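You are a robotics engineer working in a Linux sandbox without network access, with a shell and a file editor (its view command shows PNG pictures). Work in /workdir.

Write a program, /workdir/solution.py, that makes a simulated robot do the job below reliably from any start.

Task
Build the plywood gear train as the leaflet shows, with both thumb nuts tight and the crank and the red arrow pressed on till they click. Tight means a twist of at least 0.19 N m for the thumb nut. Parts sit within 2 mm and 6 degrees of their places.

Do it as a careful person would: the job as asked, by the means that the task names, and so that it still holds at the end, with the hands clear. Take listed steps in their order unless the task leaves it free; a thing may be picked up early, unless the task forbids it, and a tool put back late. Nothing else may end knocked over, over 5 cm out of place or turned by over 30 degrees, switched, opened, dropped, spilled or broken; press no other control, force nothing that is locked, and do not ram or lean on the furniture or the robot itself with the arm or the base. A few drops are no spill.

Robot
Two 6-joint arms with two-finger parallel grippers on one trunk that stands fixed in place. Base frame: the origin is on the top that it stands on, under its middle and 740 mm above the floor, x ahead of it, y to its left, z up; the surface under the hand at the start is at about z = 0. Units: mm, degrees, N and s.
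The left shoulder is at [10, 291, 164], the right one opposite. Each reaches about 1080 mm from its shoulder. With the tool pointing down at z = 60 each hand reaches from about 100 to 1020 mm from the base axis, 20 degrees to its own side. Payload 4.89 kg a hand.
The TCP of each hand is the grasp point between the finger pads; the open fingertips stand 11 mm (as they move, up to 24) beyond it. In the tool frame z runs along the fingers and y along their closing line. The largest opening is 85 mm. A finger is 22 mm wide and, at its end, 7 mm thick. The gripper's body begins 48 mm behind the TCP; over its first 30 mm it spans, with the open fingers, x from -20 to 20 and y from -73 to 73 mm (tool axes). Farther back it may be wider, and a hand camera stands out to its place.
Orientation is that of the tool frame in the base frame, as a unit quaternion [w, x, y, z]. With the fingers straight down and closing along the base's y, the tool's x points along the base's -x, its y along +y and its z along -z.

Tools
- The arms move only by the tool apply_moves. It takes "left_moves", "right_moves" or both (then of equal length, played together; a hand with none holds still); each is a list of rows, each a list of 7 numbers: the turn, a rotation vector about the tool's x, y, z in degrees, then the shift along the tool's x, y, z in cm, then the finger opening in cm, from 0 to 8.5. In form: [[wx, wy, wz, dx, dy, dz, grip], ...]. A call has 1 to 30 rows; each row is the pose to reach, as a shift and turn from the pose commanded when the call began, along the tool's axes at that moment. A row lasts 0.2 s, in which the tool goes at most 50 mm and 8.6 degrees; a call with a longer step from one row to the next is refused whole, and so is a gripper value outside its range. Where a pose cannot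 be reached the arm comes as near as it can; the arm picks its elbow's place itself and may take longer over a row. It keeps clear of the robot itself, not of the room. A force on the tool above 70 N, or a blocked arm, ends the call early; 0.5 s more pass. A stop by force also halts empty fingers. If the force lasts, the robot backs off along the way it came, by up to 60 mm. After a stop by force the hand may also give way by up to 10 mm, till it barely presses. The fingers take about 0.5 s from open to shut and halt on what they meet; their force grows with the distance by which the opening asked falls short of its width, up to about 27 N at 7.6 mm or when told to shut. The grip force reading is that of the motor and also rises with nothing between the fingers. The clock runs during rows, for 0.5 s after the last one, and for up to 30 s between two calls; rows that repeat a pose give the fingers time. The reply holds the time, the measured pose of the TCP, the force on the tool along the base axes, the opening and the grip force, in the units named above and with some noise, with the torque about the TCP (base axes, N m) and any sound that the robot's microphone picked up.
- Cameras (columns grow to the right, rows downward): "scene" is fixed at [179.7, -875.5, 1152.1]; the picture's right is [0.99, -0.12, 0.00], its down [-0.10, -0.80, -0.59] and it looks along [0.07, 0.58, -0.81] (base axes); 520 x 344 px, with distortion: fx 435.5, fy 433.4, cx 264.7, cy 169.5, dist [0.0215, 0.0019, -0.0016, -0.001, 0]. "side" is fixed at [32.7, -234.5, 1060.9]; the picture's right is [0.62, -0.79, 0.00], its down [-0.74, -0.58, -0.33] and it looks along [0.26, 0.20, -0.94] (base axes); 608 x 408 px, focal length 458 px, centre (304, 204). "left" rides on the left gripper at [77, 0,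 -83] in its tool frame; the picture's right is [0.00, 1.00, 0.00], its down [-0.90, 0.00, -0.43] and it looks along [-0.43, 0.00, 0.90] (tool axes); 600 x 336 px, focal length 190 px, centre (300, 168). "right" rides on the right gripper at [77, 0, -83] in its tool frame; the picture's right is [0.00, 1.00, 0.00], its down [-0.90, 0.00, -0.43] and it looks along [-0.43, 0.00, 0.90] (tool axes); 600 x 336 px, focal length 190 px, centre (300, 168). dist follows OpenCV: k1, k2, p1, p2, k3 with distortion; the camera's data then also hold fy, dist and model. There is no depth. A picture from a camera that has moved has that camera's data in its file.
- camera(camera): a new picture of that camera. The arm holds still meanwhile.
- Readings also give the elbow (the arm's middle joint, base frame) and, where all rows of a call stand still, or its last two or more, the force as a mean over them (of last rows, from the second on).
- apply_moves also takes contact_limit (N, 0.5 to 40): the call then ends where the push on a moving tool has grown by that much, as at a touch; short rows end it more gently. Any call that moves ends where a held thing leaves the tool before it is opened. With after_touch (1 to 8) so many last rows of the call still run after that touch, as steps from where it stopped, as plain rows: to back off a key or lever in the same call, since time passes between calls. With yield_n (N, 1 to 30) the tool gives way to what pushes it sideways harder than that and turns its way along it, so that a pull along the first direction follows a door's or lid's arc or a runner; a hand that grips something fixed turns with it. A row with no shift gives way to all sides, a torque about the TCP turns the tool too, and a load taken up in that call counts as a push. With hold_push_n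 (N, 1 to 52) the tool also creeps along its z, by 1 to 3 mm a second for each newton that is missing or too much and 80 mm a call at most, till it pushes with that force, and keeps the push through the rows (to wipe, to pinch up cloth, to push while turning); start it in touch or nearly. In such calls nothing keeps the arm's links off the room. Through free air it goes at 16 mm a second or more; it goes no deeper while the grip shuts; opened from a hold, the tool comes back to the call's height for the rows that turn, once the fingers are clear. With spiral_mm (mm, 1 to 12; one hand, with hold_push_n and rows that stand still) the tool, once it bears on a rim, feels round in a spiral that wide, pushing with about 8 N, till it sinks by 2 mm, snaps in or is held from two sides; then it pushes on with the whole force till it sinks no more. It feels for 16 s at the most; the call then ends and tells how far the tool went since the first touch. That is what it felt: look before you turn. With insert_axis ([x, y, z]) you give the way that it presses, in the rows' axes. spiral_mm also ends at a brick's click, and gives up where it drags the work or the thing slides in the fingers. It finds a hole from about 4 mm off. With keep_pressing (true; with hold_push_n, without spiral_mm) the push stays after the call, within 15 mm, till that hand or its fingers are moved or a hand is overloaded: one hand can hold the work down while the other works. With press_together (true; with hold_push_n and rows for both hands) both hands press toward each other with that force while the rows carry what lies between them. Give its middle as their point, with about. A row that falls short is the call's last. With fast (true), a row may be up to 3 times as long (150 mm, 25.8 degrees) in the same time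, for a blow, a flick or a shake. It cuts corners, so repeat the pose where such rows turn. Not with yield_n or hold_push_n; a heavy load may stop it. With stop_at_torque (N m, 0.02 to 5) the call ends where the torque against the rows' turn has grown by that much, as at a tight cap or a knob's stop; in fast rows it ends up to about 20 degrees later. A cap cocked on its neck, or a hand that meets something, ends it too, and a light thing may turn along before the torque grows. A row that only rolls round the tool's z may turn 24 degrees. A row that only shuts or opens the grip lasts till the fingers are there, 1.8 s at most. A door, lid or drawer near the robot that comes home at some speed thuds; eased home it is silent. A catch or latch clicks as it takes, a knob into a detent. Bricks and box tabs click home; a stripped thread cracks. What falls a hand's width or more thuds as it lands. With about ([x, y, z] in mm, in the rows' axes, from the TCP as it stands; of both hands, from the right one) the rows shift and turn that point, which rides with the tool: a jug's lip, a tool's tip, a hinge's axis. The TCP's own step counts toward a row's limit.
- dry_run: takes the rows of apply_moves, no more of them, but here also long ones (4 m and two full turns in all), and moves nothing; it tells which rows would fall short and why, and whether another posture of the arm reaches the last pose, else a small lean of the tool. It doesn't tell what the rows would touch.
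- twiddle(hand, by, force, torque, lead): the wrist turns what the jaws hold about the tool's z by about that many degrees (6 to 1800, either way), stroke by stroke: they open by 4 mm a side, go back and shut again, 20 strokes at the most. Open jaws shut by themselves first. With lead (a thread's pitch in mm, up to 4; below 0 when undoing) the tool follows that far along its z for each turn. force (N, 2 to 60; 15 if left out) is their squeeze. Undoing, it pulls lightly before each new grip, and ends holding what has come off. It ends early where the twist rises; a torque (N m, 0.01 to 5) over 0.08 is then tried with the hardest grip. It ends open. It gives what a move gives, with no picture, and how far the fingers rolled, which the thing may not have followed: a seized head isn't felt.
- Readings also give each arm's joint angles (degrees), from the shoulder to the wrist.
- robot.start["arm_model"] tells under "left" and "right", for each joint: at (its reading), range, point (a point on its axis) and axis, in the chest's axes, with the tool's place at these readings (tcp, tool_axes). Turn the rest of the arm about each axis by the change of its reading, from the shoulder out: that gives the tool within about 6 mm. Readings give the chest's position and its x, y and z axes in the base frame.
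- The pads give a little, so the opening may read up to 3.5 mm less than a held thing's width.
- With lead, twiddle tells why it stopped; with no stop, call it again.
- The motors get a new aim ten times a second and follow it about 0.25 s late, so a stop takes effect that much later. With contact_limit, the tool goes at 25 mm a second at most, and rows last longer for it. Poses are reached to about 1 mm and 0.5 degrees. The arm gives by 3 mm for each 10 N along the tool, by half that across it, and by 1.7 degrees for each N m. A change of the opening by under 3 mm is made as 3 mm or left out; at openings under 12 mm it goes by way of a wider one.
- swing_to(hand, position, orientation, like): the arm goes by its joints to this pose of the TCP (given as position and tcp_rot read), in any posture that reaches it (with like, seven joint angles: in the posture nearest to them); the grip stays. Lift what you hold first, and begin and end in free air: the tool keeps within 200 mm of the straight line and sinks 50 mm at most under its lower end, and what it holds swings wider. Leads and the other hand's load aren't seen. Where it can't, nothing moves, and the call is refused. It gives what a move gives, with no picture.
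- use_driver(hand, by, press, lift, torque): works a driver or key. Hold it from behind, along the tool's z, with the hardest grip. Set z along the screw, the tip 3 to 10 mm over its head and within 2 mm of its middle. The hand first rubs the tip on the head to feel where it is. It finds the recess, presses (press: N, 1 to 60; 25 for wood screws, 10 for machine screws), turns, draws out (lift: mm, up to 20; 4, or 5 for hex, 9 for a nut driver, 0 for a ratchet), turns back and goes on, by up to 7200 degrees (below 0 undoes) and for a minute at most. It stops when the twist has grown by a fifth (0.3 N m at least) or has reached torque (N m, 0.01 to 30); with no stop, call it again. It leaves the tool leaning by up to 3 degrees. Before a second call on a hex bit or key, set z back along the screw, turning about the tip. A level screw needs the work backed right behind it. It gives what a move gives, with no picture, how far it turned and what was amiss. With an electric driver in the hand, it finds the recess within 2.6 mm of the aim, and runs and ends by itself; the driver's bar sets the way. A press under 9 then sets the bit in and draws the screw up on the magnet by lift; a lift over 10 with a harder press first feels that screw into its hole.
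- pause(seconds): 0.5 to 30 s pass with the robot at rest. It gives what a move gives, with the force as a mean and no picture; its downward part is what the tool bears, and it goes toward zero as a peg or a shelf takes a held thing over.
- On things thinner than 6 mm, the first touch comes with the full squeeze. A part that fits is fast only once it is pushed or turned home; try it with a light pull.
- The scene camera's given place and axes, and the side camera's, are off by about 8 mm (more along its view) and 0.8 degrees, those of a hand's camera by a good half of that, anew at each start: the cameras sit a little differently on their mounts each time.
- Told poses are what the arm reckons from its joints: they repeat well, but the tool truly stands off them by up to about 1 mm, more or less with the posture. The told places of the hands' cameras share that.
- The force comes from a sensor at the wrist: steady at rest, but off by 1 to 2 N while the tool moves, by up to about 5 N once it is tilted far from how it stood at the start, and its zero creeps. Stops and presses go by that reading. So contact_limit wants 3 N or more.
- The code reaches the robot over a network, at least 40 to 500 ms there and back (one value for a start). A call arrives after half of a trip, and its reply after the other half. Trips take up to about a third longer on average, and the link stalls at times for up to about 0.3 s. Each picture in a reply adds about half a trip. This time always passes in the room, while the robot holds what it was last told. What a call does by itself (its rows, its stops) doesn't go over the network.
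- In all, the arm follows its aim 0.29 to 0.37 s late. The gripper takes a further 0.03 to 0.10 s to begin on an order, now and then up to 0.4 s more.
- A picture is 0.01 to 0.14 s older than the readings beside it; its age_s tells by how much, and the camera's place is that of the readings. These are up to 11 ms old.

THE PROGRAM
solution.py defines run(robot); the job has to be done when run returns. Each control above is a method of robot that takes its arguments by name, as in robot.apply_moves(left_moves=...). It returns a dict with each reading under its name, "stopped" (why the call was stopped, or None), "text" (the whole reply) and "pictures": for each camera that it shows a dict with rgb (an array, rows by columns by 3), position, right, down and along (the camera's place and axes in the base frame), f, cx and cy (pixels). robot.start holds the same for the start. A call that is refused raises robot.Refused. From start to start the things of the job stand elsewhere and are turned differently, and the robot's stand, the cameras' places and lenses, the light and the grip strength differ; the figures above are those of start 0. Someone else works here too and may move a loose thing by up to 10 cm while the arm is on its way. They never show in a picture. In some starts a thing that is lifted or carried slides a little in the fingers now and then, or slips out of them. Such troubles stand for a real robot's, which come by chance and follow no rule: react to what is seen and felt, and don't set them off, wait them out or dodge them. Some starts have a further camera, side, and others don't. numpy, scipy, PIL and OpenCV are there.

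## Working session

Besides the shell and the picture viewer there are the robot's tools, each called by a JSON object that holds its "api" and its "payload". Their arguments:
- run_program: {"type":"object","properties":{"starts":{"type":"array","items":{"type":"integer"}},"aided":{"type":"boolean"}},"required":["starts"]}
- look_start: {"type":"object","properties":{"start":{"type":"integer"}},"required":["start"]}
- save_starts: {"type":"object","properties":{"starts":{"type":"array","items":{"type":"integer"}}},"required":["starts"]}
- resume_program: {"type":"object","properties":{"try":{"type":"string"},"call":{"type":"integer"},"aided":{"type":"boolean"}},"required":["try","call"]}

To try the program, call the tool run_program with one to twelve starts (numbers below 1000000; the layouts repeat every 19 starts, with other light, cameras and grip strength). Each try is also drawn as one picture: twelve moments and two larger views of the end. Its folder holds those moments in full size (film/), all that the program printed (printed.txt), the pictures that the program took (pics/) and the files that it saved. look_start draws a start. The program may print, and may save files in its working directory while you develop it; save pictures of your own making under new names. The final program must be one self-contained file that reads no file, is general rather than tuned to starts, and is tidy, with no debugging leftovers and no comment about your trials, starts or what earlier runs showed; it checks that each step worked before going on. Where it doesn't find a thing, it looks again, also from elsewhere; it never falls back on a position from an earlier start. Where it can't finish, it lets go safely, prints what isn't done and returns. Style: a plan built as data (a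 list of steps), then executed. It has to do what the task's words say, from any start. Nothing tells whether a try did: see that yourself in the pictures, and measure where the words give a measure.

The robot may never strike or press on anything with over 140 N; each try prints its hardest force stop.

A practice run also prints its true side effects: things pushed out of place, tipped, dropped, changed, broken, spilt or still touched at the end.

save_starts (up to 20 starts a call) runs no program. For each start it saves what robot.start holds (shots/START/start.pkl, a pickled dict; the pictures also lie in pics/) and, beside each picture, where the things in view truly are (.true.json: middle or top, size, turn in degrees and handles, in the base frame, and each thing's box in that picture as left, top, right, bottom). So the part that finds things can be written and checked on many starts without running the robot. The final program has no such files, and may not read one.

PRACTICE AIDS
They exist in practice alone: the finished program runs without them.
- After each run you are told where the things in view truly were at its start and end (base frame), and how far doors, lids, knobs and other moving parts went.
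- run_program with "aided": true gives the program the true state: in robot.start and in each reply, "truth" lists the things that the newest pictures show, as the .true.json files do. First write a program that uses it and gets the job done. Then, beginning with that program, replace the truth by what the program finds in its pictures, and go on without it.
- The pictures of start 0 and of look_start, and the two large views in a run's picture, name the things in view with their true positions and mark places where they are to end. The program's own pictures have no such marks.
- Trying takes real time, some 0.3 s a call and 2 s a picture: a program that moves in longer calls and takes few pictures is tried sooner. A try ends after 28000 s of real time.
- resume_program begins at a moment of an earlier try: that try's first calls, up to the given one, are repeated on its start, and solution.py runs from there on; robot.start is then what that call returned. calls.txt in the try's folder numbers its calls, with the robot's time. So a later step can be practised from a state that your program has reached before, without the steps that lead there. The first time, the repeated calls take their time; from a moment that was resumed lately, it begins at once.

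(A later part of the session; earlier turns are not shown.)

```bash
cd /workdir; cat src/h_skills.py; cat src/i_plan.py
```

```text
# ----------------------------------------------------------------------------
# Taking parts and fitting them.
# ----------------------------------------------------------------------------

TRIES = 8
HOVER = 108.0               # a load stays above this until the base has been seen again
TOUCH = 6.0                 # N
PUSHES = (14, 26, 38, 52)   # N, one after the other till a hub clicks
TIGHT = 0.27                # N m
ASKEW = 3.0                 # the arrow and the crank may point off by less than this
THREAD = 1.0                # mm a turn
WIGGLES = (1.5, -1.5, 3, -3, 4.5, -4.5, 7, -7)      # turns that are tried where teeth stand on teeth
IN_HAND = (3, 1, 0.3, 0.3, 1, 3)                    # how far a load may lie off in the fingers,
SLID = (5, 1, 2, 0.5, 8, 3)                         # how far if it has slid (with z along the camera's ray),
ON_PIN = (0.4, 0.4, 5, 0.5, 0.5, 5)                 # and how far a part on its pin


@dataclass(eq=False)
class Step:
    """A part and its seat."""
    kind: Kind
    where: str
    x: float                    # along the base
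    z: float                    # the height of the part's underside
    entry: float                # the height at which it meets its pin
    driver: float = None        # the axle whose gear it meshes with or sits on
    fasten: object = None       # what is done once it has slid down
    proud: float = 0.0          # how far above its seat it stands till then

    def __str__(self):
        return f"the {self.kind.name} {self.where}"


class Handler(Planner):
    """Takes parts, sees how they lie in the hand, and sets them down."""

    def way_in(self, part, move):
        """The pose from which the hand can go straight to the part, or None. Beside the arm's foot,
        the way along the tool's own axis may be in reach where the usual, steeper one is not."""
        arm, tool, solids = move.arm, part.pose @ move.grasp, self.solids(part)
        usual, flatter = backed(tool, APPROACH - 10, self.on_base(part)), tool @ shift(0, 0, -45)
        if self.in_reach(arm, creeping(arm.aim, usual, tool)):
            return usual
        way = creeping(arm.aim, flatter, tool)
        hand = placed(way, hand_balls(move.opening))
        load = placed(way[:-2] @ inverse(move.grasp), part.kind.balls)
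        clear = solid_gaps(hand, solids + part.solids()).min() > SPARE / 2 and solid_gaps(load, solids).min() > 0
        return flatter if clear and not self.on_base(part) and self.in_reach(arm, way) else None

    def seize(self, part, move, views):
        """Brings the hand to the part, with a last look on the way, and shuts it.
        Returns False, with nothing touched, where the hand can't get there."""
        arm, kind, upward = move.arm, part.kind, self.on_base(part)
        self.park(self.other(arm))
        self.set_grip(arm, move.opening)
        if not self.go(arm, backed(part.pose @ move.grasp, APPROACH, upward)):
            self.failed.append(part.pose @ move.grasp)
            return False
        view, solids = self.picture(arm), self.solids(part)
        pose, support = fit(kind, part.pose, [view], solids, FLAT)
        if support > 0.2 and norm(apply(pose, kind.middle) - part.middle) < 3.5:
            spread = FLAT if off_level(part.pose) < 4 else FREE
            part.pose, _ = fit(kind, pose, [view, view, *views], solids, spread, (1.5, 1, 1))
        elif len(self.failed) < 2:
            self.failed.append(part.pose @ move.grasp)
            raise Trouble(f"the {kind.name} seems to have moved")
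        tool, move.via = part.pose @ move.grasp, self.way_in(part, move)
        if move.via is None:
            self.barred.append(tool)
            return False
        self.feel(arm, tool, TOUCH, move.via)
        if norm(arm.pose[:3, 3] - tool[:3, 3]) < 3:
            self.set_grip(arm, 0)
        if arm.grip or not -4.5 < arm.opening - move.width < 2.5:
            self.failed.append(tool)
            self.set_grip(arm, move.opening)
            self.glide(arm, backed(tool, APPROACH, upward), via=move.via)
            raise Trouble(f"the fingers did not close on the {kind.name} as they should")
        arm.load, arm.origin, arm.span = part, part.pose, move.width
        arm.hold = inverse(arm.pose) @ part.pose
        arm.hold[1, 3] = inverse(move.grasp)[1, 3]
        return True

    def take(self, part, seat, views):
        """Lifts the part by the best grasp that the hand can get to. Returns the move that it belongs to."""
        for _ in range(12):
            move = self.choose_move(part, seat)
            if self.seize(part, move, views):
                self.glide(move.arm, backed(part.pose @ move.grasp, APPROACH, self.on_base(part)), via=move.via)
                return move
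        raise Trouble(f"there is no clear way to the {part.kind.name}")

    def see_load(self, view):
        """Finds how the load lies in the hand. Returns how well that fits."""
        arm = view.arm
        kind, expected = arm.load.kind, view.tool @ arm.hold
        axes = view.tool @ shift(apply(arm.hold, kind.middle))
        pose, support = fit(kind, expected, [view], (), IN_HAND, axes=axes)
        axes = axes @ turn(aligning(Z, (apply(arm.hold, kind.middle) - arm.mount[:3, 3]) * (1, 0, 1)))
        slides = [axes @ nudge([across, 0, 0, 0, pitch, 0]) @ inverse(axes) @ expected
                  for across, pitch in itertools.product((0, -3.5, 3.5, -7, 7), (0, -8, 8))]
        slid, better = max((fit(kind, start, [view], (), SLID, (3, 2, 1.5, 1, 1, 1), axes) for start in slides),
                           key=lambda result: result[1])
        if better > support + 0.07:
            pose, support = slid, better
        arm.load.pose, arm.hold = pose, inverse(view.tool) @ pose
        return support

    def release(self, arm):
        part, arm.load = arm.load, None
        part.pose = arm.pose @ arm.hold
        self.set_grip(arm, arm.span + RELEASE)

    def rise(self, arm):
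        """Draws the hand straight up, also from a push; where the arm's foot is in the way, along its own axis."""
        if not self.follow(arm, straight(arm.aim, backed(arm.aim, APPROACH, True)), 25):
            self.follow(arm, straight(arm.aim, arm.aim @ shift(0, 0, -45)), 25)

    def set_down(self, arm, goal):
        self.travel(arm, backed(goal @ inverse(arm.hold), APPROACH, True))
        self.see_load(self.picture(arm))
        tool = goal @ inverse(arm.hold)
        self.feel(arm, backed(tool, -3, True), 4, backed(tool, APPROACH - 10, True))
        self.release(arm)
        self.rise(arm)

    def recover(self):
        """Gets the hands clear, and puts a load back where it was taken."""
        for arm in self.arms:
            for _ in range(2):
                with contextlib.suppress(Trouble):
                    if arm.load in self.fitted.values():
                        self.release(arm)
                    if arm.pose[2, 3] < 160:
                        self.rise(arm)
                    if arm.load:
                        self.set_down(arm, arm.origin)
                    break


class Builder(Handler):
    """Fits parts on the base."""

    def gear_on(self, axle):
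        return next(part for step, part in self.fitted.items() if step.x == axle and step.kind in GEARS)

    def seat(self, step, driven=True):
        """Where the step's part belongs, turned to suit the gear that drives it."""
        spin = 0.0
        if driven and step.driver is not None:
            spin = yaw_of(self.gear_on(step.driver).pose) - yaw_of(self.base.pose)
            spin = -wrap(spin, 36) / RATIO if step.kind in GEARS else wrap(spin, 90)
        return self.base.pose @ flat(step.x, 0, step.z, spin)

    def over(self, arm, step, twin, z):
        """The tool's pose with the load over its seat at that height."""
        return shift(0, 0, z - step.z) @ self.seat(step) @ twin @ inverse(arm.hold)

    @staticmethod
    def height(kind, pose):
        """How high the underside of an upright part is."""
        return apply(pose, kind.middle)[2] - kind.middle[2]

    def read_shaft(self, gear):
        """Finds how a fitted gear and its square are turned."""
        views = self.look_round(self.nearest_arm(gear.middle), apply(gear.pose, (gear.kind.height - 8) * Z))
        if views and self.refit_base(views[-1]) > STILL_THERE:
            self.refit_spin(gear, views, np.arange(-0.5, 0.5, 0.25) * TOOTH[gear.kind])
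            gear.pose = read_square(gear, views, self.solids(gear))

    def refit_spin(self, gear, views, spins=(0,)):
        fits = [fit(gear.kind, gear.pose @ turn(spin * Z), views, self.solids(gear), (0.3, 0.3, 0.3, 0.01, 0.01, 5))
                for spin in spins]
        pose, support = max(fits, key=lambda result: result[1])
        if support > 0.25:
            gear.pose = gear.pose @ turn(wrap(yaw_of(pose) - yaw_of(gear.pose)) * Z)

    def line_up(self, arm, step):
        """Sees how the load, the base and the driving gear stand. Returns whether the base is in its place."""
        view = self.picture(arm)
        if self.see_load(view) < 0.15:
            raise Trouble(f"the {step.kind.name} has turned in the fingers")
        if self.refit_base(view) < STILL_THERE:
            return False
        if step.driver is not None:
            self.refit_spin(self.gear_on(step.driver), [view])
        return True

    def bring_over(self, arm, step, twin):
        """Brings the load to just above its pin."""
        for _ in range(3):
            self.travel(arm, self.over(arm, step, twin, HOVER))
            if self.line_up(arm, step):
                self.feel(arm, self.over(arm, step, twin, step.entry + 7), 4, self.over(arm, step, twin, HOVER - 3))
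                if self.line_up(arm, step):
                    return
                self.rise(arm)
            self.find_base_again(arm)
        raise Trouble("the base is not to be seen well enough")

    def lower(self, arm, step, tool):
        """Slides the load down from that pose of the tool. It feels for the pin where the load bears
        on a rim, and turns a gear a little where it stands on teeth."""
        rest, wiggles, spirals = step.z + step.proud, [0, *WIGGLES], 3
        while True:
            self.feel(arm, backed(tool, rest - 6 - self.height(step.kind, tool @ arm.hold), True), TOUCH + 2, tool)
            above = self.height(step.kind, arm.pose @ arm.hold) - rest
            if above < 1.8:
                return
            if step.kind in GEARS and step.driver is not None and 3.5 < above < 8.5 and len(wiggles) > 1:
                self.feel(arm, backed(arm.aim, 2, True), TOUCH)
                tool = about((arm.aim @ arm.hold)[:3, 3], (wiggles[1] - wiggles.pop(0)) * Z) @ arm.aim
            elif spirals:
                self.play(arm, [arm.aim] * 3, hold_push_n=8, spiral_mm=4, insert_axis=(-arm.pose[2, :3]).tolist())
                tool, spirals = arm.aim, spirals - 1
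            elif above < min(6, step.entry - rest - 4):
                return
            else:
                raise Trouble(f"the {step.kind.name} does not go down")

    def straighten(self, arm, step, twin):
        """Turns the load on its pin to lie as the leaflet shows. The gear that drives it turns along."""
        pose, gear = arm.aim @ arm.hold, self.gear_on(step.driver)
        spin = wrap(yaw_of(self.seat(step, False) @ twin) - yaw_of(pose))
        self.feel(arm, about(pose[:3, 3], spin * Z) @ backed(arm.aim, 0.3, True), TOUCH)
        gear.pose = gear.pose @ turn(spin * (-RATIO if step.kind in GEARS else 1) * Z)

    def find_on_pin(self, step, part, views):
        """Finds a part on its pin. Returns how far above its seat it is, or None if it is not seen there."""
        if not views:
            return None
        self.refit_base(views[-1])
        kind, seat = part.kind, self.seat(step)
        upright = turn(aligning(part.pose[:3, 2], Z * np.sign(part.pose[2, 2]))) @ part.pose
        starts = [shift(apply(seat, kind.middle + above * Z) - apply(upright, kind.middle)) @ upright
                  for above in np.arange(0, min(step.entry - step.z, 26), 3.2)]
        pose, support = max((fit(kind, start, views, self.solids(part), ON_PIN) for start in starts),
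                            key=lambda result: result[1])
        above = self.height(kind, pose) - step.z
        if support < 0.24 or above < -2.2 or norm((apply(pose, kind.middle) - apply(seat, kind.middle))[:2]) > 2:
            return None
        part.pose = pose
        return above

    def look_at_pin(self, step):
        target = apply(self.seat(step), step.kind.middle)
        return self.look_round(self.nearest_arm(target), target, max(130, 1.6 * step.kind.radius))

    def slide_on(self, arm, step, twin):
        """Puts the load on its pin, lets go and sees that it is down; if need be, from all sides."""
        part = arm.load
        self.lower(arm, step, self.over(arm, step, twin, step.entry + 4))
        if step.driver is not None:
            self.straighten(arm, step, twin)
        self.release(arm)
        above = self.find_on_pin(step, part, [self.picture(arm)])
        self.rise(arm)
        if above is None or above > step.proud + 2.5:
            above = self.find_on_pin(step, part, self.look_at_pin(step))
        if above is None or above > step.proud + 2.5:
            raise Trouble(f"the {step.kind.name} is not down on its seat")
        self.fitted[step] = part

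    def locate(self, step):
        """The part for the step and pictures that show it. It may have been left or have fallen on its pin."""
        seat = self.seat(step)
        part = min(self.hunt(step.kind), key=lambda thing: norm(thing.middle - seat[:3, 3]))
        if norm((part.pose - seat)[:2, 3]) < 8:
            views = self.look_at_pin(step)
            if self.find_on_pin(step, part, views) is not None:
                return part, views
        return part, self.study(part)

    def put_on(self, step):
        """Brings a part to its seat, by way of the table where one grasp won't do. Returns the arm that did."""
        for _ in range(5):
            part, views = self.locate(step)
            seat = self.seat(step)
            move = self.take(part, seat, views)
            if move.direct:
                twin = inverse(seat) @ move.goal
                self.bring_over(move.arm, step, twin)
                self.snaps = 0
                self.slide_on(move.arm, step, twin)
                return move.arm
            self.set_down(move.arm, move.goal)
        raise Trouble(f"the {step.kind.name} can't be taken the right way")

    def stand_over(self, first, place, opening, sweep=0):
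        """Brings a hand upright above the place, with room to roll by that sweep; the first one if it can.
        Returns the arm and its tool's pose at the place."""
        solids = self.solids(*self.fitted.values())
        for least, arm in itertools.product((8, -KNUCKLE_SLACK), (first, self.other(first))):
            self.park(self.other(arm))
            for swing in sorted(range(-180, 180, 15), key=abs):
                tool = pointing_down(place, arm.facing + swing)
                rolled = tool @ np.array([turn(roll * Z) for roll in range(0, sweep + 1, 15)])
                gaps = self.gaps(arm, rolled, opening, solids)
                if gaps[0] > 8 and gaps.min() > least:
                    self.set_grip(arm, opening)
                    if self.go(arm, backed(tool, 45, True)):
                        return arm, tool
        raise Trouble("neither hand has room over the base")

    def twiddle(self, arm, **arguments):
        """Turns a nut stroke by stroke. Returns whether it got as tight as asked."""
        reply = self.call("twiddle", hand=arm.name, **arguments)
        arm.aim, arm.grip = arm.pose, arm.opening
        return "torque asked for" in reply["text"]

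    def screw_down(self, arm, step):
        """Runs the nut down its thread till it is tight. One that jams on the way is turned back a little."""
        nut, width = self.fitted[step], NUT.handles[0].width
        reach = (tip_reach(width) + 3) * Z
        arm, tool = self.stand_over(arm, apply(self.seat(step), reach), width + 13, 180)
        self.find_on_pin(step, nut, [self.picture(arm)])
        tool[:3, 3] = apply(self.seat(step), reach)
        if self.feel(arm, backed(tool, self.height(NUT, nut.pose) - step.z, True), TOUCH):
            raise Trouble("the fingers do not go round the thumb nut")
        for _ in range(7):
            left = arm.pose[2, 3] - tool[2, 3]
            tight = self.twiddle(arm, by=float(np.clip(360 * left / THREAD, 360, 1440)), torque=TIGHT,
                                 lead=THREAD if left > 0 else 0.05)
            if arm.opening < width - 3:
                del self.fitted[step]
                raise Trouble("the thumb nut is not between the fingers")
            if tight:
                seen = self.find_on_pin(step, nut, [self.picture(arm)])
                if (arm.pose[2, 3] - tool[2, 3] if seen is None else seen) < 2.5:
                    return self.rise(arm)
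                self.twiddle(arm, by=-180, lead=-THREAD)
                self.set_grip(arm, width + 13)
        raise Trouble("the thumb nut does not get tight")

    def press_home(self, arm, step):
        """Presses the hub with the shut fingertips till it clicks."""
        if not self.snaps:
            arm, tool = self.stand_over(arm, apply(self.seat(step), (ARROW.height + tip_reach(0)) * Z), 0)
            self.feel(arm, backed(tool, -2, True), TOUCH)
            if not self.snaps and abs(arm.pose[2, 3] - tool[2, 3] - step.proud) > 3:
                del self.fitted[step]
                raise Trouble(f"the fingertips do not meet the {step.kind.name} where it should be")
            for push in PUSHES:
                if not self.snaps:
                    self.play(arm, [arm.aim] * 8, hold_push_n=push)
            self.rise(arm)
        if not self.snaps:
            raise Trouble(f"the {step.kind.name} does not click")
        self.true_up()

    def true_up(self):
        """Sees to it that the arrow and the crank point as the leaflet shows. Either may turn the other."""
        pointers = [step for step in self.fitted if step.fasten is Builder.press_home]
        for _ in range(4):
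            if not sum(map(self.point, pointers)):
                return
        raise Trouble("the arrow and the crank do not point the same way")

    def point(self, step):
        """Looks where a part on a square points, and turns it if it is off. Returns whether it was."""
        part, views = self.fitted[step], self.look_at_pin(step)
        if not views or self.refit_base(views[-1]) < STILL_THERE:
            raise Trouble("the base is not to be seen well enough")
        self.refit_spin(part, views, range(-90, 91, 10))
        seat = self.seat(step, False)
        if abs(wrap(yaw_of(part.pose) - yaw_of(seat))) < ASKEW:
            return False
        for arm in self.arms_by_distance(part.middle):
            move = self.direct_move(arm, part, seat)
            if move and self.seize(part, move, views):
                self.straighten(arm, step, np.eye(4))
                self.release(arm)
                self.rise(arm)
                break
        return True

    def attempt(self, step, arm):
        if step not in self.fitted:
            if step.fasten is Builder.press_home:
                self.read_shaft(self.gear_on(step.driver))
            arm = self.put_on(step)
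        if step.fasten:
            step.fasten(self, arm, step)

    def carry_out(self, step):
        """Does one step of the plan, trying again where something goes wrong."""
        self.failed, self.barred = [], []
        for arm in self.arms:
            arm.caution = CAUTION
        for count in range(TRIES):
            try:
                return self.attempt(step, self.arms[count % 2])
            except Trouble as trouble:
                print(f"{step}: {trouble}")
                self.recover()
        raise Trouble(f"{step} went wrong {TRIES} times")


# ----------------------------------------------------------------------------
# The plan, in the leaflet's order.
# ----------------------------------------------------------------------------

SCREWED = {"fasten": Builder.screw_down, "proud": 5.8}
PRESSED = {"fasten": Builder.press_home, "proud": 1.2}
PLAN = [
    Step(SHORT_SPACER, "on the third axle", AXLES[2], WASHER_TOP, AXLE_TOPS[2]),
    Step(TALL_SPACER, "on the fourth axle", AXLES[3], WASHER_TOP, AXLE_TOPS[3]),
    Step(PINION, "on the first axle", AXLES[0], WASHER_TOP, AXLE_TOPS[0]),
    Step(DOUBLE_GEAR, "on the second axle", AXLES[1], WASHER_TOP, AXLE_TOPS[1], driver=AXLES[0]),
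    Step(DOUBLE_GEAR, "on the third axle", AXLES[2], WASHER_TOP + 9, AXLE_TOPS[2], driver=AXLES[1]),
    Step(OUTPUT_GEAR, "on the fourth axle", AXLES[3], WASHER_TOP + 18, AXLE_TOPS[3], driver=AXLES[2]),
    Step(SLEEVE, "on the first post", POSTS[0], PLATE_TOP, POST_TOP),
    Step(SLEEVE, "on the second post", POSTS[1], PLATE_TOP, POST_TOP),
    Step(BRIDGE, "on the sleeves", 0, BRIDGE_SEAT, SQUARE_TOP),
    Step(NUT, "tight on the first post", POSTS[0], NUT_SEAT, POST_TOP, **SCREWED),
    Step(NUT, "tight on the second post", POSTS[1], NUT_SEAT, POST_TOP, **SCREWED),
    Step(ARROW, "pressed on the output gear", AXLES[3], SHOULDER, SQUARE_TOP, driver=AXLES[3], **PRESSED),
    Step(CRANK, "pressed on the drive pinion", AXLES[0], SHOULDER, SQUARE_TOP, driver=AXLES[0], **PRESSED),
]


def run(robot):
    builder, to_do = Builder(robot), list(PLAN)
    try:
        builder.survey()
        while to_do:
            builder.carry_out(to_do[0])
            to_do.pop(0)
        print("The gear train is built.")
    except Trouble as trouble:
        print(f"Stopped, because {trouble}. Not done: {'; '.join(map(str, to_do))}.")
    builder.recover()
    for arm in builder.arms:
        with contextlib.suppress(Trouble):
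            builder.park(arm)
```

```bash
cd /workdir; cat src/g_grasps.py; cat src/e_rig.py
```

```text
# ----------------------------------------------------------------------------
# Choosing a grasp that serves both where a part lies and where it is to go.
# ----------------------------------------------------------------------------

APPROACH = 90.0     # a hand stops this far before a part, to look
SPARE = 1.4         # the least room for the fingertips
GOOD_GRASP = 1.1    # a part with no grasp of this worth is first set down elsewhere
SLACKS = (16, 8, 5)     # how much wider than a part the fingers are as they come
RELEASE = 10.0      # the fingers open by this much to let go
DROPS = (0.0, 3.0)  # how far above the table a part may be let go


@functools.cache
def grasps(kind, handle):
    """Tool poses in the kind's frame in which the pads bear on the handle, how well they do, and a number
    that those of one direction share. They are sorted by that number, the best first."""
    tip, (low, high) = tip_reach(handle.width), handle.zone
    axis = np.outer(np.linspace(low, high, 60), Z)
    levels = [(low + high) / 2] if high - low < 24 else np.arange(low + 10, high - 5, 10)
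    tools, worth, groups = [], [], []
    for pitch, level, depth, aside in itertools.product(range(-180, 180, 10), levels,
                                                        (1, 2, 3, 4.5, 6, 9, 13), range(-15, 16, 3)):
        tool = pointing_down(level * Z, 90, pitch) @ shift(aside, 0, depth - tip)
        x, _, z = apply(inverse(tool), axis).T
        bearing = ((np.abs(x) < 10.2) & (z < tip - 1.2) & (z > tip - 36)).mean() * (high - low)
        if bearing > 2.5:
            tools.append(tool)
            worth.append(min(bearing, 22) / min(high - low, 22) + depth / 100 - abs(aside) / 40)
            groups.append(pitch)
    found = []
    for closing in handle.closings:
        turned = handle.frame @ turn(closing * Z) @ np.array(tools)
        free = solid_gaps(placed(turned, hand_balls(handle.width + 4)), kind.shape.solids, table=False) > 0.9
        found.append((turned[free], np.array(worth)[free], np.array(groups)[free] + 360 * closing))
    tools, worth, groups = map(np.concatenate, zip(*found))
    order = np.lexsort((-worth, groups))
    return tools[order], worth[order], groups[order]


def ranks(groups):
    """The place of each of these sorted numbers among its equals."""
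    return np.arange(len(groups)) - np.searchsorted(groups, groups)


def settling_turns(kind, tilt):
    """Turns with that tilt from which the kind falls upright when it is let go."""
    volumes = [solid.half.prod() for solid in kind.shape.solids]
    hull = kind.hull - np.average([solid.pose[:3, 3] for solid in kind.shape.solids], 0, volumes)
    turns = []
    for way in range(0, 360 if tilt else 1, 45):
        heights = [-apply(turn(angle * toward(way)), hull)[:, 2].min() for angle in (tilt + 5, tilt + 6)]
        if not tilt or heights[1] > heights[0]:
            turns += [turn(yaw * Z) @ turn(tilt * toward(way)) for yaw in range(0, 360, 30 if tilt else 15)]
    turns += [pose @ turn(180 * X) for pose in turns if kind.reversible]
    return np.reshape(turns, (-1, 4, 4))[:, :3, :3]


def lean_of(tools):
    return np.degrees(np.arccos(np.clip(-tools[..., 2, 2], -1, 1)))


def backed(tools, distance, upward=False):
    """The tool poses drawn back: straight up, or between that and their own axes."""
    tools = tools.copy()
    tools[..., :3, 3] += distance * (Z if upward else unit(Z - tools[..., :3, 2]))
    return tools


@dataclass
class Picks:
    """Grasps by which an arm can take a part by one handle, coming with the fingers that far open."""
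    arm: Arm
    width: float
    opening: float
    grasps: np.ndarray
    worth: np.ndarray


@dataclass
class Move:
    """A way to take a part and a pose to bring it to."""
    arm: Arm
    width: float
    opening: float
    grasp: np.ndarray
    goal: np.ndarray
    worth: float
    direct: bool = False    # whether the goal is the part's seat
    via: np.ndarray = None  # the tool's pose from which it goes straight to the part


class Planner(Bench):
    """Works out how to take parts, and where to set them down between two grasps."""

    def __init__(self, robot):
        super().__init__(robot)
        self.daring = 0     # how much nearer than usual a hand may come to its own arm
        self.barred = []    # tool poses that the robot has found to be out of reach

    def room(self, arm, tools, shut, opening, solids, own=(), upward=False):
        """How much room the hand has on its way to each pose and as it shuts there; 0 if too little."""
        room = np.where(lean_of(tools) < 72, 6.0, 0)
        stages = [(0, shut, solids)] + [(back, opening, [*solids, *own]) for back in (0, APPROACH, 6, 16, 30, 55)]
        for back, width, obstacles in stages:
            left = np.flatnonzero(room)
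            if len(left):
                poses = backed(tools[left], back, upward)
                if width == opening and back in (0, APPROACH, 30):
                    gaps = self.gaps(arm, poses, width, obstacles, daring=self.daring * (back < APPROACH), parked=True)
                else:
                    gaps = solid_gaps(placed(poses, hand_balls(width)), obstacles)
                room[left] = np.where(gaps < SPARE, 0, np.minimum(room[left], gaps + 2.5 * (back == 0)))
        return room

    def picks(self, arm, part, thorough=False):
        """The ways for the arm to take the part as it lies, with the fingers wide open first.
        A thorough search tries every handle, every grasp and a still narrower opening."""
        solids = near(self.solids(part), part.middle, 450)
        floor = Search([], self.others(part)).floor(None, part.middle[None])[0]
        handles, slacks = (part.kind.handles, SLACKS) if thorough else (part.kind.handles[:1], SLACKS[:2])
        for slack, handle in itertools.product(slacks, handles):
            grasp, worth, groups = grasps(part.kind, handle)
            tools, opening = part.pose @ grasp, handle.width + slack
            tips = tools[:, 2, 3] + tools[:, 2, 2] * tip_reach(handle.width)
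            tips -= np.abs(tools[:, 2, :2]) @ (11, handle.width / 2 + 7)
            keep = np.flatnonzero((lean_of(tools) < 72) & (tips > floor + SPARE))
            keep = keep if thorough else keep[np.isin(ranks(groups[keep]), (0, 1, 3, 7))]
            for shunned, unlike in ((self.failed, 0.35), (self.barred, 0.06)):
                for tool in shunned:
                    keep = keep[np.abs(tools[keep] - tool).max(1) @ (1, 1, 1, 0.01) > unlike]
            room = np.zeros(len(tools))
            for some in np.array_split(keep, 1 + len(keep) // 1000):
                room[some] = self.room(arm, tools[some], handle.width, opening, solids, part.solids(), self.on_base(part))
            keep = np.flatnonzero(room)
            keep = keep[ranks(groups[keep]) < 4]
            if len(keep):
                worth = worth[keep] - (lean_of(tools[keep]) / 60) ** 2 + room[keep] / 10
                yield Picks(arm, handle.width, opening, grasp[keep], worth)

    def best_pair(self, part, picks, goals, worth):
        """The best of the picks and goals that go together, given the worth of each pair; or None."""
        solids, best = self.solids(part), None
        order = np.argsort(-worth, axis=None)[:min(3000, np.isfinite(worth).sum())]
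        for first in range(0, len(order), 300):
            i, j = np.unravel_index(order[first:first + 300], worth.shape)
            if best and worth[i[0], j[0]] + 0.6 < best.worth + 0.15:
                break
            room = self.room(picks.arm, goals[j] @ picks.grasps[i], picks.width, picks.width + RELEASE, solids, upward=True)
            total = np.where(room > 0, worth[i, j] + room / 10, -np.inf)
            k = total.argmax()
            if room[k] and (not best or total[k] > best.worth):
                best = Move(picks.arm, picks.width, picks.opening, picks.grasps[i[k]], goals[j[k]], total[k])
        return best

    def direct_move(self, arm, part, seat):
        """The best way to bring the part to its seat in one grasp, or None."""
        goals = seat @ part.kind.twins
        for picks in self.picks(arm, part):
            tools = goals[None, :, :3, :3] @ picks.grasps[:, None, :3, :3]
            lean, askew = lean_of(tools), np.abs(tools[..., 1] @ seat[:3, 0])
            worth = np.where(lean < 46, picks.worth[:, None] - (lean / 50) ** 2 - 0.4 * askew, -np.inf)
            move = self.best_pair(part, picks, goals, worth)
            if move:
                move.direct = True
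                return move
        return None

    def free_spots(self, arm, part):
        """Level places with room for the part, the handiest first."""
        grid = np.dstack(np.meshgrid(np.arange(200.0, 480, 15), arm.side * np.arange(60.0, 520, 15), 0.0)).reshape(-1, 3)
        search = Search([], self.others(part))
        reach = part.kind.radius
        floors = search.floor(part.kind, grid[:, None] + np.column_stack([circle(reach + 12), np.zeros(24)]))
        grid[:, 2] = floors[:, 0]
        standing = [solid for solid in self.solids(part) if solid.pose[2, 3] + solid.half[2] > BOARD_TOP + 0.1
                    or solid.half[0] < 100]
        room = np.min([solid.distance(grid + 8 * Z) for solid in standing], 0) - reach
        cost = np.linalg.norm((grid - arm.front - 30 * X)[:, :2], axis=1) / 10 - np.minimum(room, 60)
        cost[(np.ptp(floors, axis=1) > 0) | (room < 18)] = np.inf
        spots = []
        for k in np.argsort(cost)[:np.isfinite(cost).sum()]:
            if len(spots) < 5 and all(norm(grid[k] - spot) > 50 for spot in spots):
                spots.append(grid[k])
        return spots

    def setting_down(self, part, options, turn_sets):
        """For each set of turns in order: the best way to set the part down in the open in one of them."""
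        kind, search = part.kind, Search([], self.others(part))
        spots = self.free_spots(options[0].arm, part) if options else []
        for turns in turn_sets:
            for drop, picks, spot in itertools.product(DROPS, options, spots if len(turns) else ()):
                tools = turns[None] @ picks.grasps[:, None, :3, :3]
                lean, rolled = lean_of(tools), np.abs(tools[..., 2, 1])
                pairs = np.where((lean < 66) & (rolled < 0.4), picks.worth[:, None] - (lean / 60) ** 2, -np.inf)
                goals = shift(drop * Z) @ search.resting(kind, turns, kind.middle, spot[:2])
                move = self.best_pair(part, picks, goals, pairs)
                if move:
                    yield move
                    break

    def righting_move(self, part, options):
        """A way to set the part down upright, or so nearly that it settles upright; or None."""
        turn_sets = (settling_turns(part.kind, tilt) for tilt in (0, 15, 30, 45, 60, 68))
        return next(self.setting_down(part, list(options), turn_sets), None)

    def clearing_move(self, part, options):
        """A way to set the part down in the open, as it lies or on its side, so that it can be righted;
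        else any way to set it down in the open; or None."""
        lying, first = part.pose, None
        stances = [lying[None], turn(90 * X) @ part.kind.twins][:1 + (not part.kind.period)]
        turn_sets = ((turn(yaw * Z) @ stance)[:, :3, :3] for stance in stances for yaw in range(0, 360, 30))
        for move in self.setting_down(part, list(options), turn_sets):
            part.pose, first = move.goal, first or move
            helps = self.righting_move(part, self.picks(move.arm, part))
            part.pose = lying
            if helps:
                return move
        return first

    def best_move(self, part, seat):
        """The best way to bring the part to its seat, or else to a place from where it can be; or None."""
        arm, other = self.arms_by_distance(part.middle)
        direct = self.direct_move(arm, part, seat) or self.direct_move(other, part, seat)
        if direct and direct.worth > GOOD_GRASP:
            return direct
        interim = self.righting_move(part, self.picks(arm, part)) or self.righting_move(part, self.picks(other, part))
        if direct and not (interim and interim.worth > direct.worth):
            return direct
        return interim or self.clearing_move(part, self.picks(arm, part))

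    def freeing_move(self, part):
        """Any way, by any handle, to get the part out into the open; or None."""
        for arm in self.arms_by_distance(part.middle):
            options = sorted(self.picks(arm, part, True), key=lambda picks: picks.width - picks.opening - 20 * picks.worth.max())
            move = self.righting_move(part, options[:4]) or self.clearing_move(part, options)
            if move:
                return move
        return None

    def choose_move(self, part, seat):
        """The best move. Only where there is none may the hand go closer to its own arm, or take another handle."""
        for thorough, daring in (*itertools.product([False], (0, 3, 6, 9, 12)), (True, 0), (True, 9)):
            self.daring = daring
            move = self.freeing_move(part) if thorough else self.best_move(part, seat)
            if move:
                return move
        raise Trouble(f"neither hand can take the {part.kind.name} where it lies")


# ----------------------------------------------------------------------------
# Moving the arms among the known things.
# ----------------------------------------------------------------------------

CRUISE = 125.0      # on longer ways, all of the hand and its load stays above this
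NO_LOAD = np.zeros((0, 4))
MAST = [cylinder(56, 0, 90), box(-110, 74, -27, 27, 88, 108), box(-300, 25, -25, 25, 100, 1000)]


class Trouble(Exception):
    """Something did not go as planned."""


def straight(start, goal, step=4.0):
    """Poses on the straight way from one pose to another, without the first."""
    way, twist = goal[:3, 3] - start[:3, 3], turn_of(inverse(start) @ goal)
    count = max(1, math.ceil(max(norm(way) / step, norm(twist) / 2.5)))
    return np.array([shift(way * k / count) @ start @ turn(twist * k / count) for k in range(1, count + 1)])


def creeping(*corners):
    """Poses in short steps through the corners that are given."""
    corners = [corner for corner in corners if corner is not None]
    return np.vstack([straight(a, b, 3.2) for a, b in zip(corners, corners[1:])])


def spaced(start, poses, stride):
    """As few of the poses as make rows of at most that stride."""
    rows, last, previous = [], start, None
    for pose in poses:
        step = inverse(last) @ pose
        if previous is not None and (norm(step[:3, 3]) > stride or norm(turn_of(step)) > 8.2):
            rows.append(previous)
            last = previous
        previous = pose
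    return rows + [previous]


def rows_for(arm, poses):
    """One row for each pose. Rows count from the arm's last aim, which its readings only scatter round."""
    return {arm.name + "_moves": [[*map(float, turn_of(step)), *map(float, step[:3, 3] / 10), arm.grip / 10]
                                  for step in inverse(arm.aim) @ poses]}


class Rig:
    """The robot, and what is known of the table."""

    def __init__(self, robot):
        self.robot = robot
        self.arms = [Arm(name, robot.start) for name in ("left", "right")]
        self.things = []
        self.walls = []
        self.snaps = 0

    def other(self, arm):
        return self.arms[arm is self.arms[0]]

    def solids(self, *but):
        feet = [cylinder(70, 0, 235, *arm.root[:2]) for arm in self.arms]
        return MAST + feet + self.walls + [solid for thing in self.things if thing not in but for solid in thing.solids()]

    def call(self, control, **arguments):
        try:
            reply = getattr(self.robot, control)(**arguments)
        except self.robot.Refused as refusal:
            raise Trouble(f"the robot refused a move: {refusal}")
        self.snaps += any(sound in str(reply.get("heard")) for sound in ("snap", "click"))
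        for arm in self.arms:
            arm.read(reply)
            if arm.load and arm.opening < max(arm.span - 6, 1.2):
                part, arm.load, arm.aim = arm.load, None, arm.pose
                part.pose = arm.pose @ arm.hold
                part.pose[2, 3] -= part.middle[2] - PLATE_TOP
                raise Trouble(f"the {part.kind.name} slipped out of the fingers")
        return reply

    def in_reach(self, arm, poses):
        """Whether the robot itself finds that it can go through the poses."""
        with contextlib.suppress(self.robot.Refused):
            return "fall short" not in self.robot.dry_run(**rows_for(arm, poses[-30:]))["text"]
        return True

    def play(self, arm, poses, **options):
        """Moves through the poses, till something stops the hand."""
        for first in range(0, len(poses), 30):
            goals = np.array(poses[first:first + 30])
            reply = self.call("apply_moves", **rows_for(arm, goals), **options)
            aim = goals[-1]
            if reply["stopped"]:
                line = np.vstack([straight(a, b, 0.1) for a, b in zip([arm.aim, *goals], goals)])
                aim = line[np.linalg.norm(line[:, :3, 3] - arm.pose[:3, 3], axis=1).argmin()]
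            miss = inverse(aim) @ arm.pose
            lost = "hold_push_n" in options or norm(miss[:3, 3]) > 2.5 or norm(turn_of(miss)) > 2
            trust = 1 if lost else 0.4 if options else 0.15
            arm.aim = rigid(aim @ nudge(trust * np.r_[miss[:3, 3], turn_of(miss)]))
            arm.caution += 4 * ("robot's body" in reply["text"])
            if reply["stopped"] or "out of reach" in reply["text"]:
                break
        return reply

    def follow(self, arm, poses, stride=44.0):
        """Moves through free air. Returns whether the hand got to the last pose."""
        reply = self.play(arm, spaced(arm.aim, poses, stride))
        if reply["stopped"]:
            raise Trouble(f"the {arm.name} hand met something on its way")
        miss = inverse(arm.pose) @ poses[-1]
        return norm(miss[:3, 3]) < 8 and norm(turn_of(miss)) < 3

    def glide(self, arm, goal, stride=25.0, via=None):
        if not self.follow(arm, creeping(arm.aim, via, goal), stride):
            raise Trouble(f"the {arm.name} hand did not arrive")

    def feel(self, arm, goal, limit, via=None):
        """Goes slowly toward the goal. Returns whether it met something on the way."""
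        met = bool(self.play(arm, creeping(arm.aim, via, goal), contact_limit=limit)["stopped"])
        if not met and norm(arm.pose[:3, 3] - goal[:3, 3]) > 6:
            raise Trouble(f"the {arm.name} hand did not arrive")
        return met

    def set_grip(self, arm, opening):
        arm.grip = float(np.clip(opening, 0, OPEN))
        self.play(arm, [arm.aim])

    def gaps(self, arm, poses, opening, solids, load=NO_LOAD, daring=0, parked=False):
        """For each pose, the room around the hand and its load; below zero where the arm can't take it."""
        gaps = solid_gaps(placed(poses, np.vstack([hand_balls(opening), load])), solids)
        return np.where(arm.reaches(poses, load, self.other(arm).balls(parked), solids, daring), gaps, -1000.0)

    def routes(self, arm, goal, load):
        """Ways to the goal, the shortest first: straight; up, over and down; by the arm's front, turning there;
        and the same at some distance from the arm's foot."""
        ends = np.array([arm.pose, goal])
        start, end = arm.wrist_coordinates(ends)
        hanging = np.vstack([hand_balls(arm.opening)[:56], load])[:, :3]
        lowest = min(apply(pose, hanging)[:, 2].min() for pose in ends)
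        cruise = CRUISE + TOOL_LENGTH + np.linalg.norm(hanging, axis=1)[hanging[:, 2] > 0].max()
        if lowest > CRUISE or norm(goal[:2, 3] - arm.pose[:2, 3]) < 90:
            yield self.sweep(arm, [start, end], False)
        options = itertools.product((0, 350, 420), (False, True), (0, 60, 130, 210), (False, True))
        for least, detour, rise, curved in options:
            height, above = max(start[2], end[2], cruise) + rise, []
            for place in (start, end):
                away = place[:2] - arm.root[:2]
                above.append(np.r_[arm.root[:2] + unit(away) * max(norm(away), least), height, place[3:]])
            turning = [np.r_[arm.front[:2], place[2:]] for place in above if detour]
            yield self.sweep(arm, [start, above[0], *turning, above[1], end], curved)

    @staticmethod
    def sweep(arm, corners, curved):
        """Tool poses along wrist coordinates; a curved way keeps its distance from the arm's foot."""
        way = []
        for a, b in zip(corners, corners[1:]):
            share = np.linspace(0, 1, 2 + int(norm(b[:3] - a[:3]) / 11 + np.abs(b[3:] - a[3:]).sum() / 2))[1:, None]
            leg = a + (b - a) * share
            if curved:
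                p, q = (complex(*(place[:2] - arm.root[:2])) for place in (a, b))
                arc = p * (q / p) ** share[:, 0]
                leg[:, :2] = arm.root[:2] + np.column_stack([arc.real, arc.imag])
            way.append(leg)
        return arm.poses_at(np.vstack(way))

    def route(self, arm, goal):
        """A clear way to the goal, or None."""
        load = placed(arm.hold[None], arm.load.kind.balls)[0] if arm.load else NO_LOAD
        solids = self.solids(arm.load)
        here, there = self.gaps(arm, np.array([arm.pose, goal]), arm.opening, solids, load)
        if there < 0:
            return None
        for way in self.routes(arm, goal, load):
            gaps = self.gaps(arm, way, arm.opening, solids, load)
            gone, left = (np.linalg.norm(way[:, :3, 3] - pose[:3, 3], axis=1) for pose in (arm.pose, goal))
            needed = np.minimum(15, np.minimum(np.where(gone < 130, here, 15), np.where(left < 130, there, 15)) - 1)
            if (gaps >= needed).all() and gaps[-1] >= 0:
                return way
        return None

    def go(self, arm, goal):
        """Travels to the goal if there is a clear way. Returns whether the hand got there."""
        for _ in range(3):
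            way = self.route(arm, goal)
            if way is None:
                break
            if self.follow(arm, way):
                return True
        return False

    def travel(self, arm, goal):
        if not self.go(arm, goal):
            raise Trouble(f"there is no clear way for the {arm.name} hand")
```

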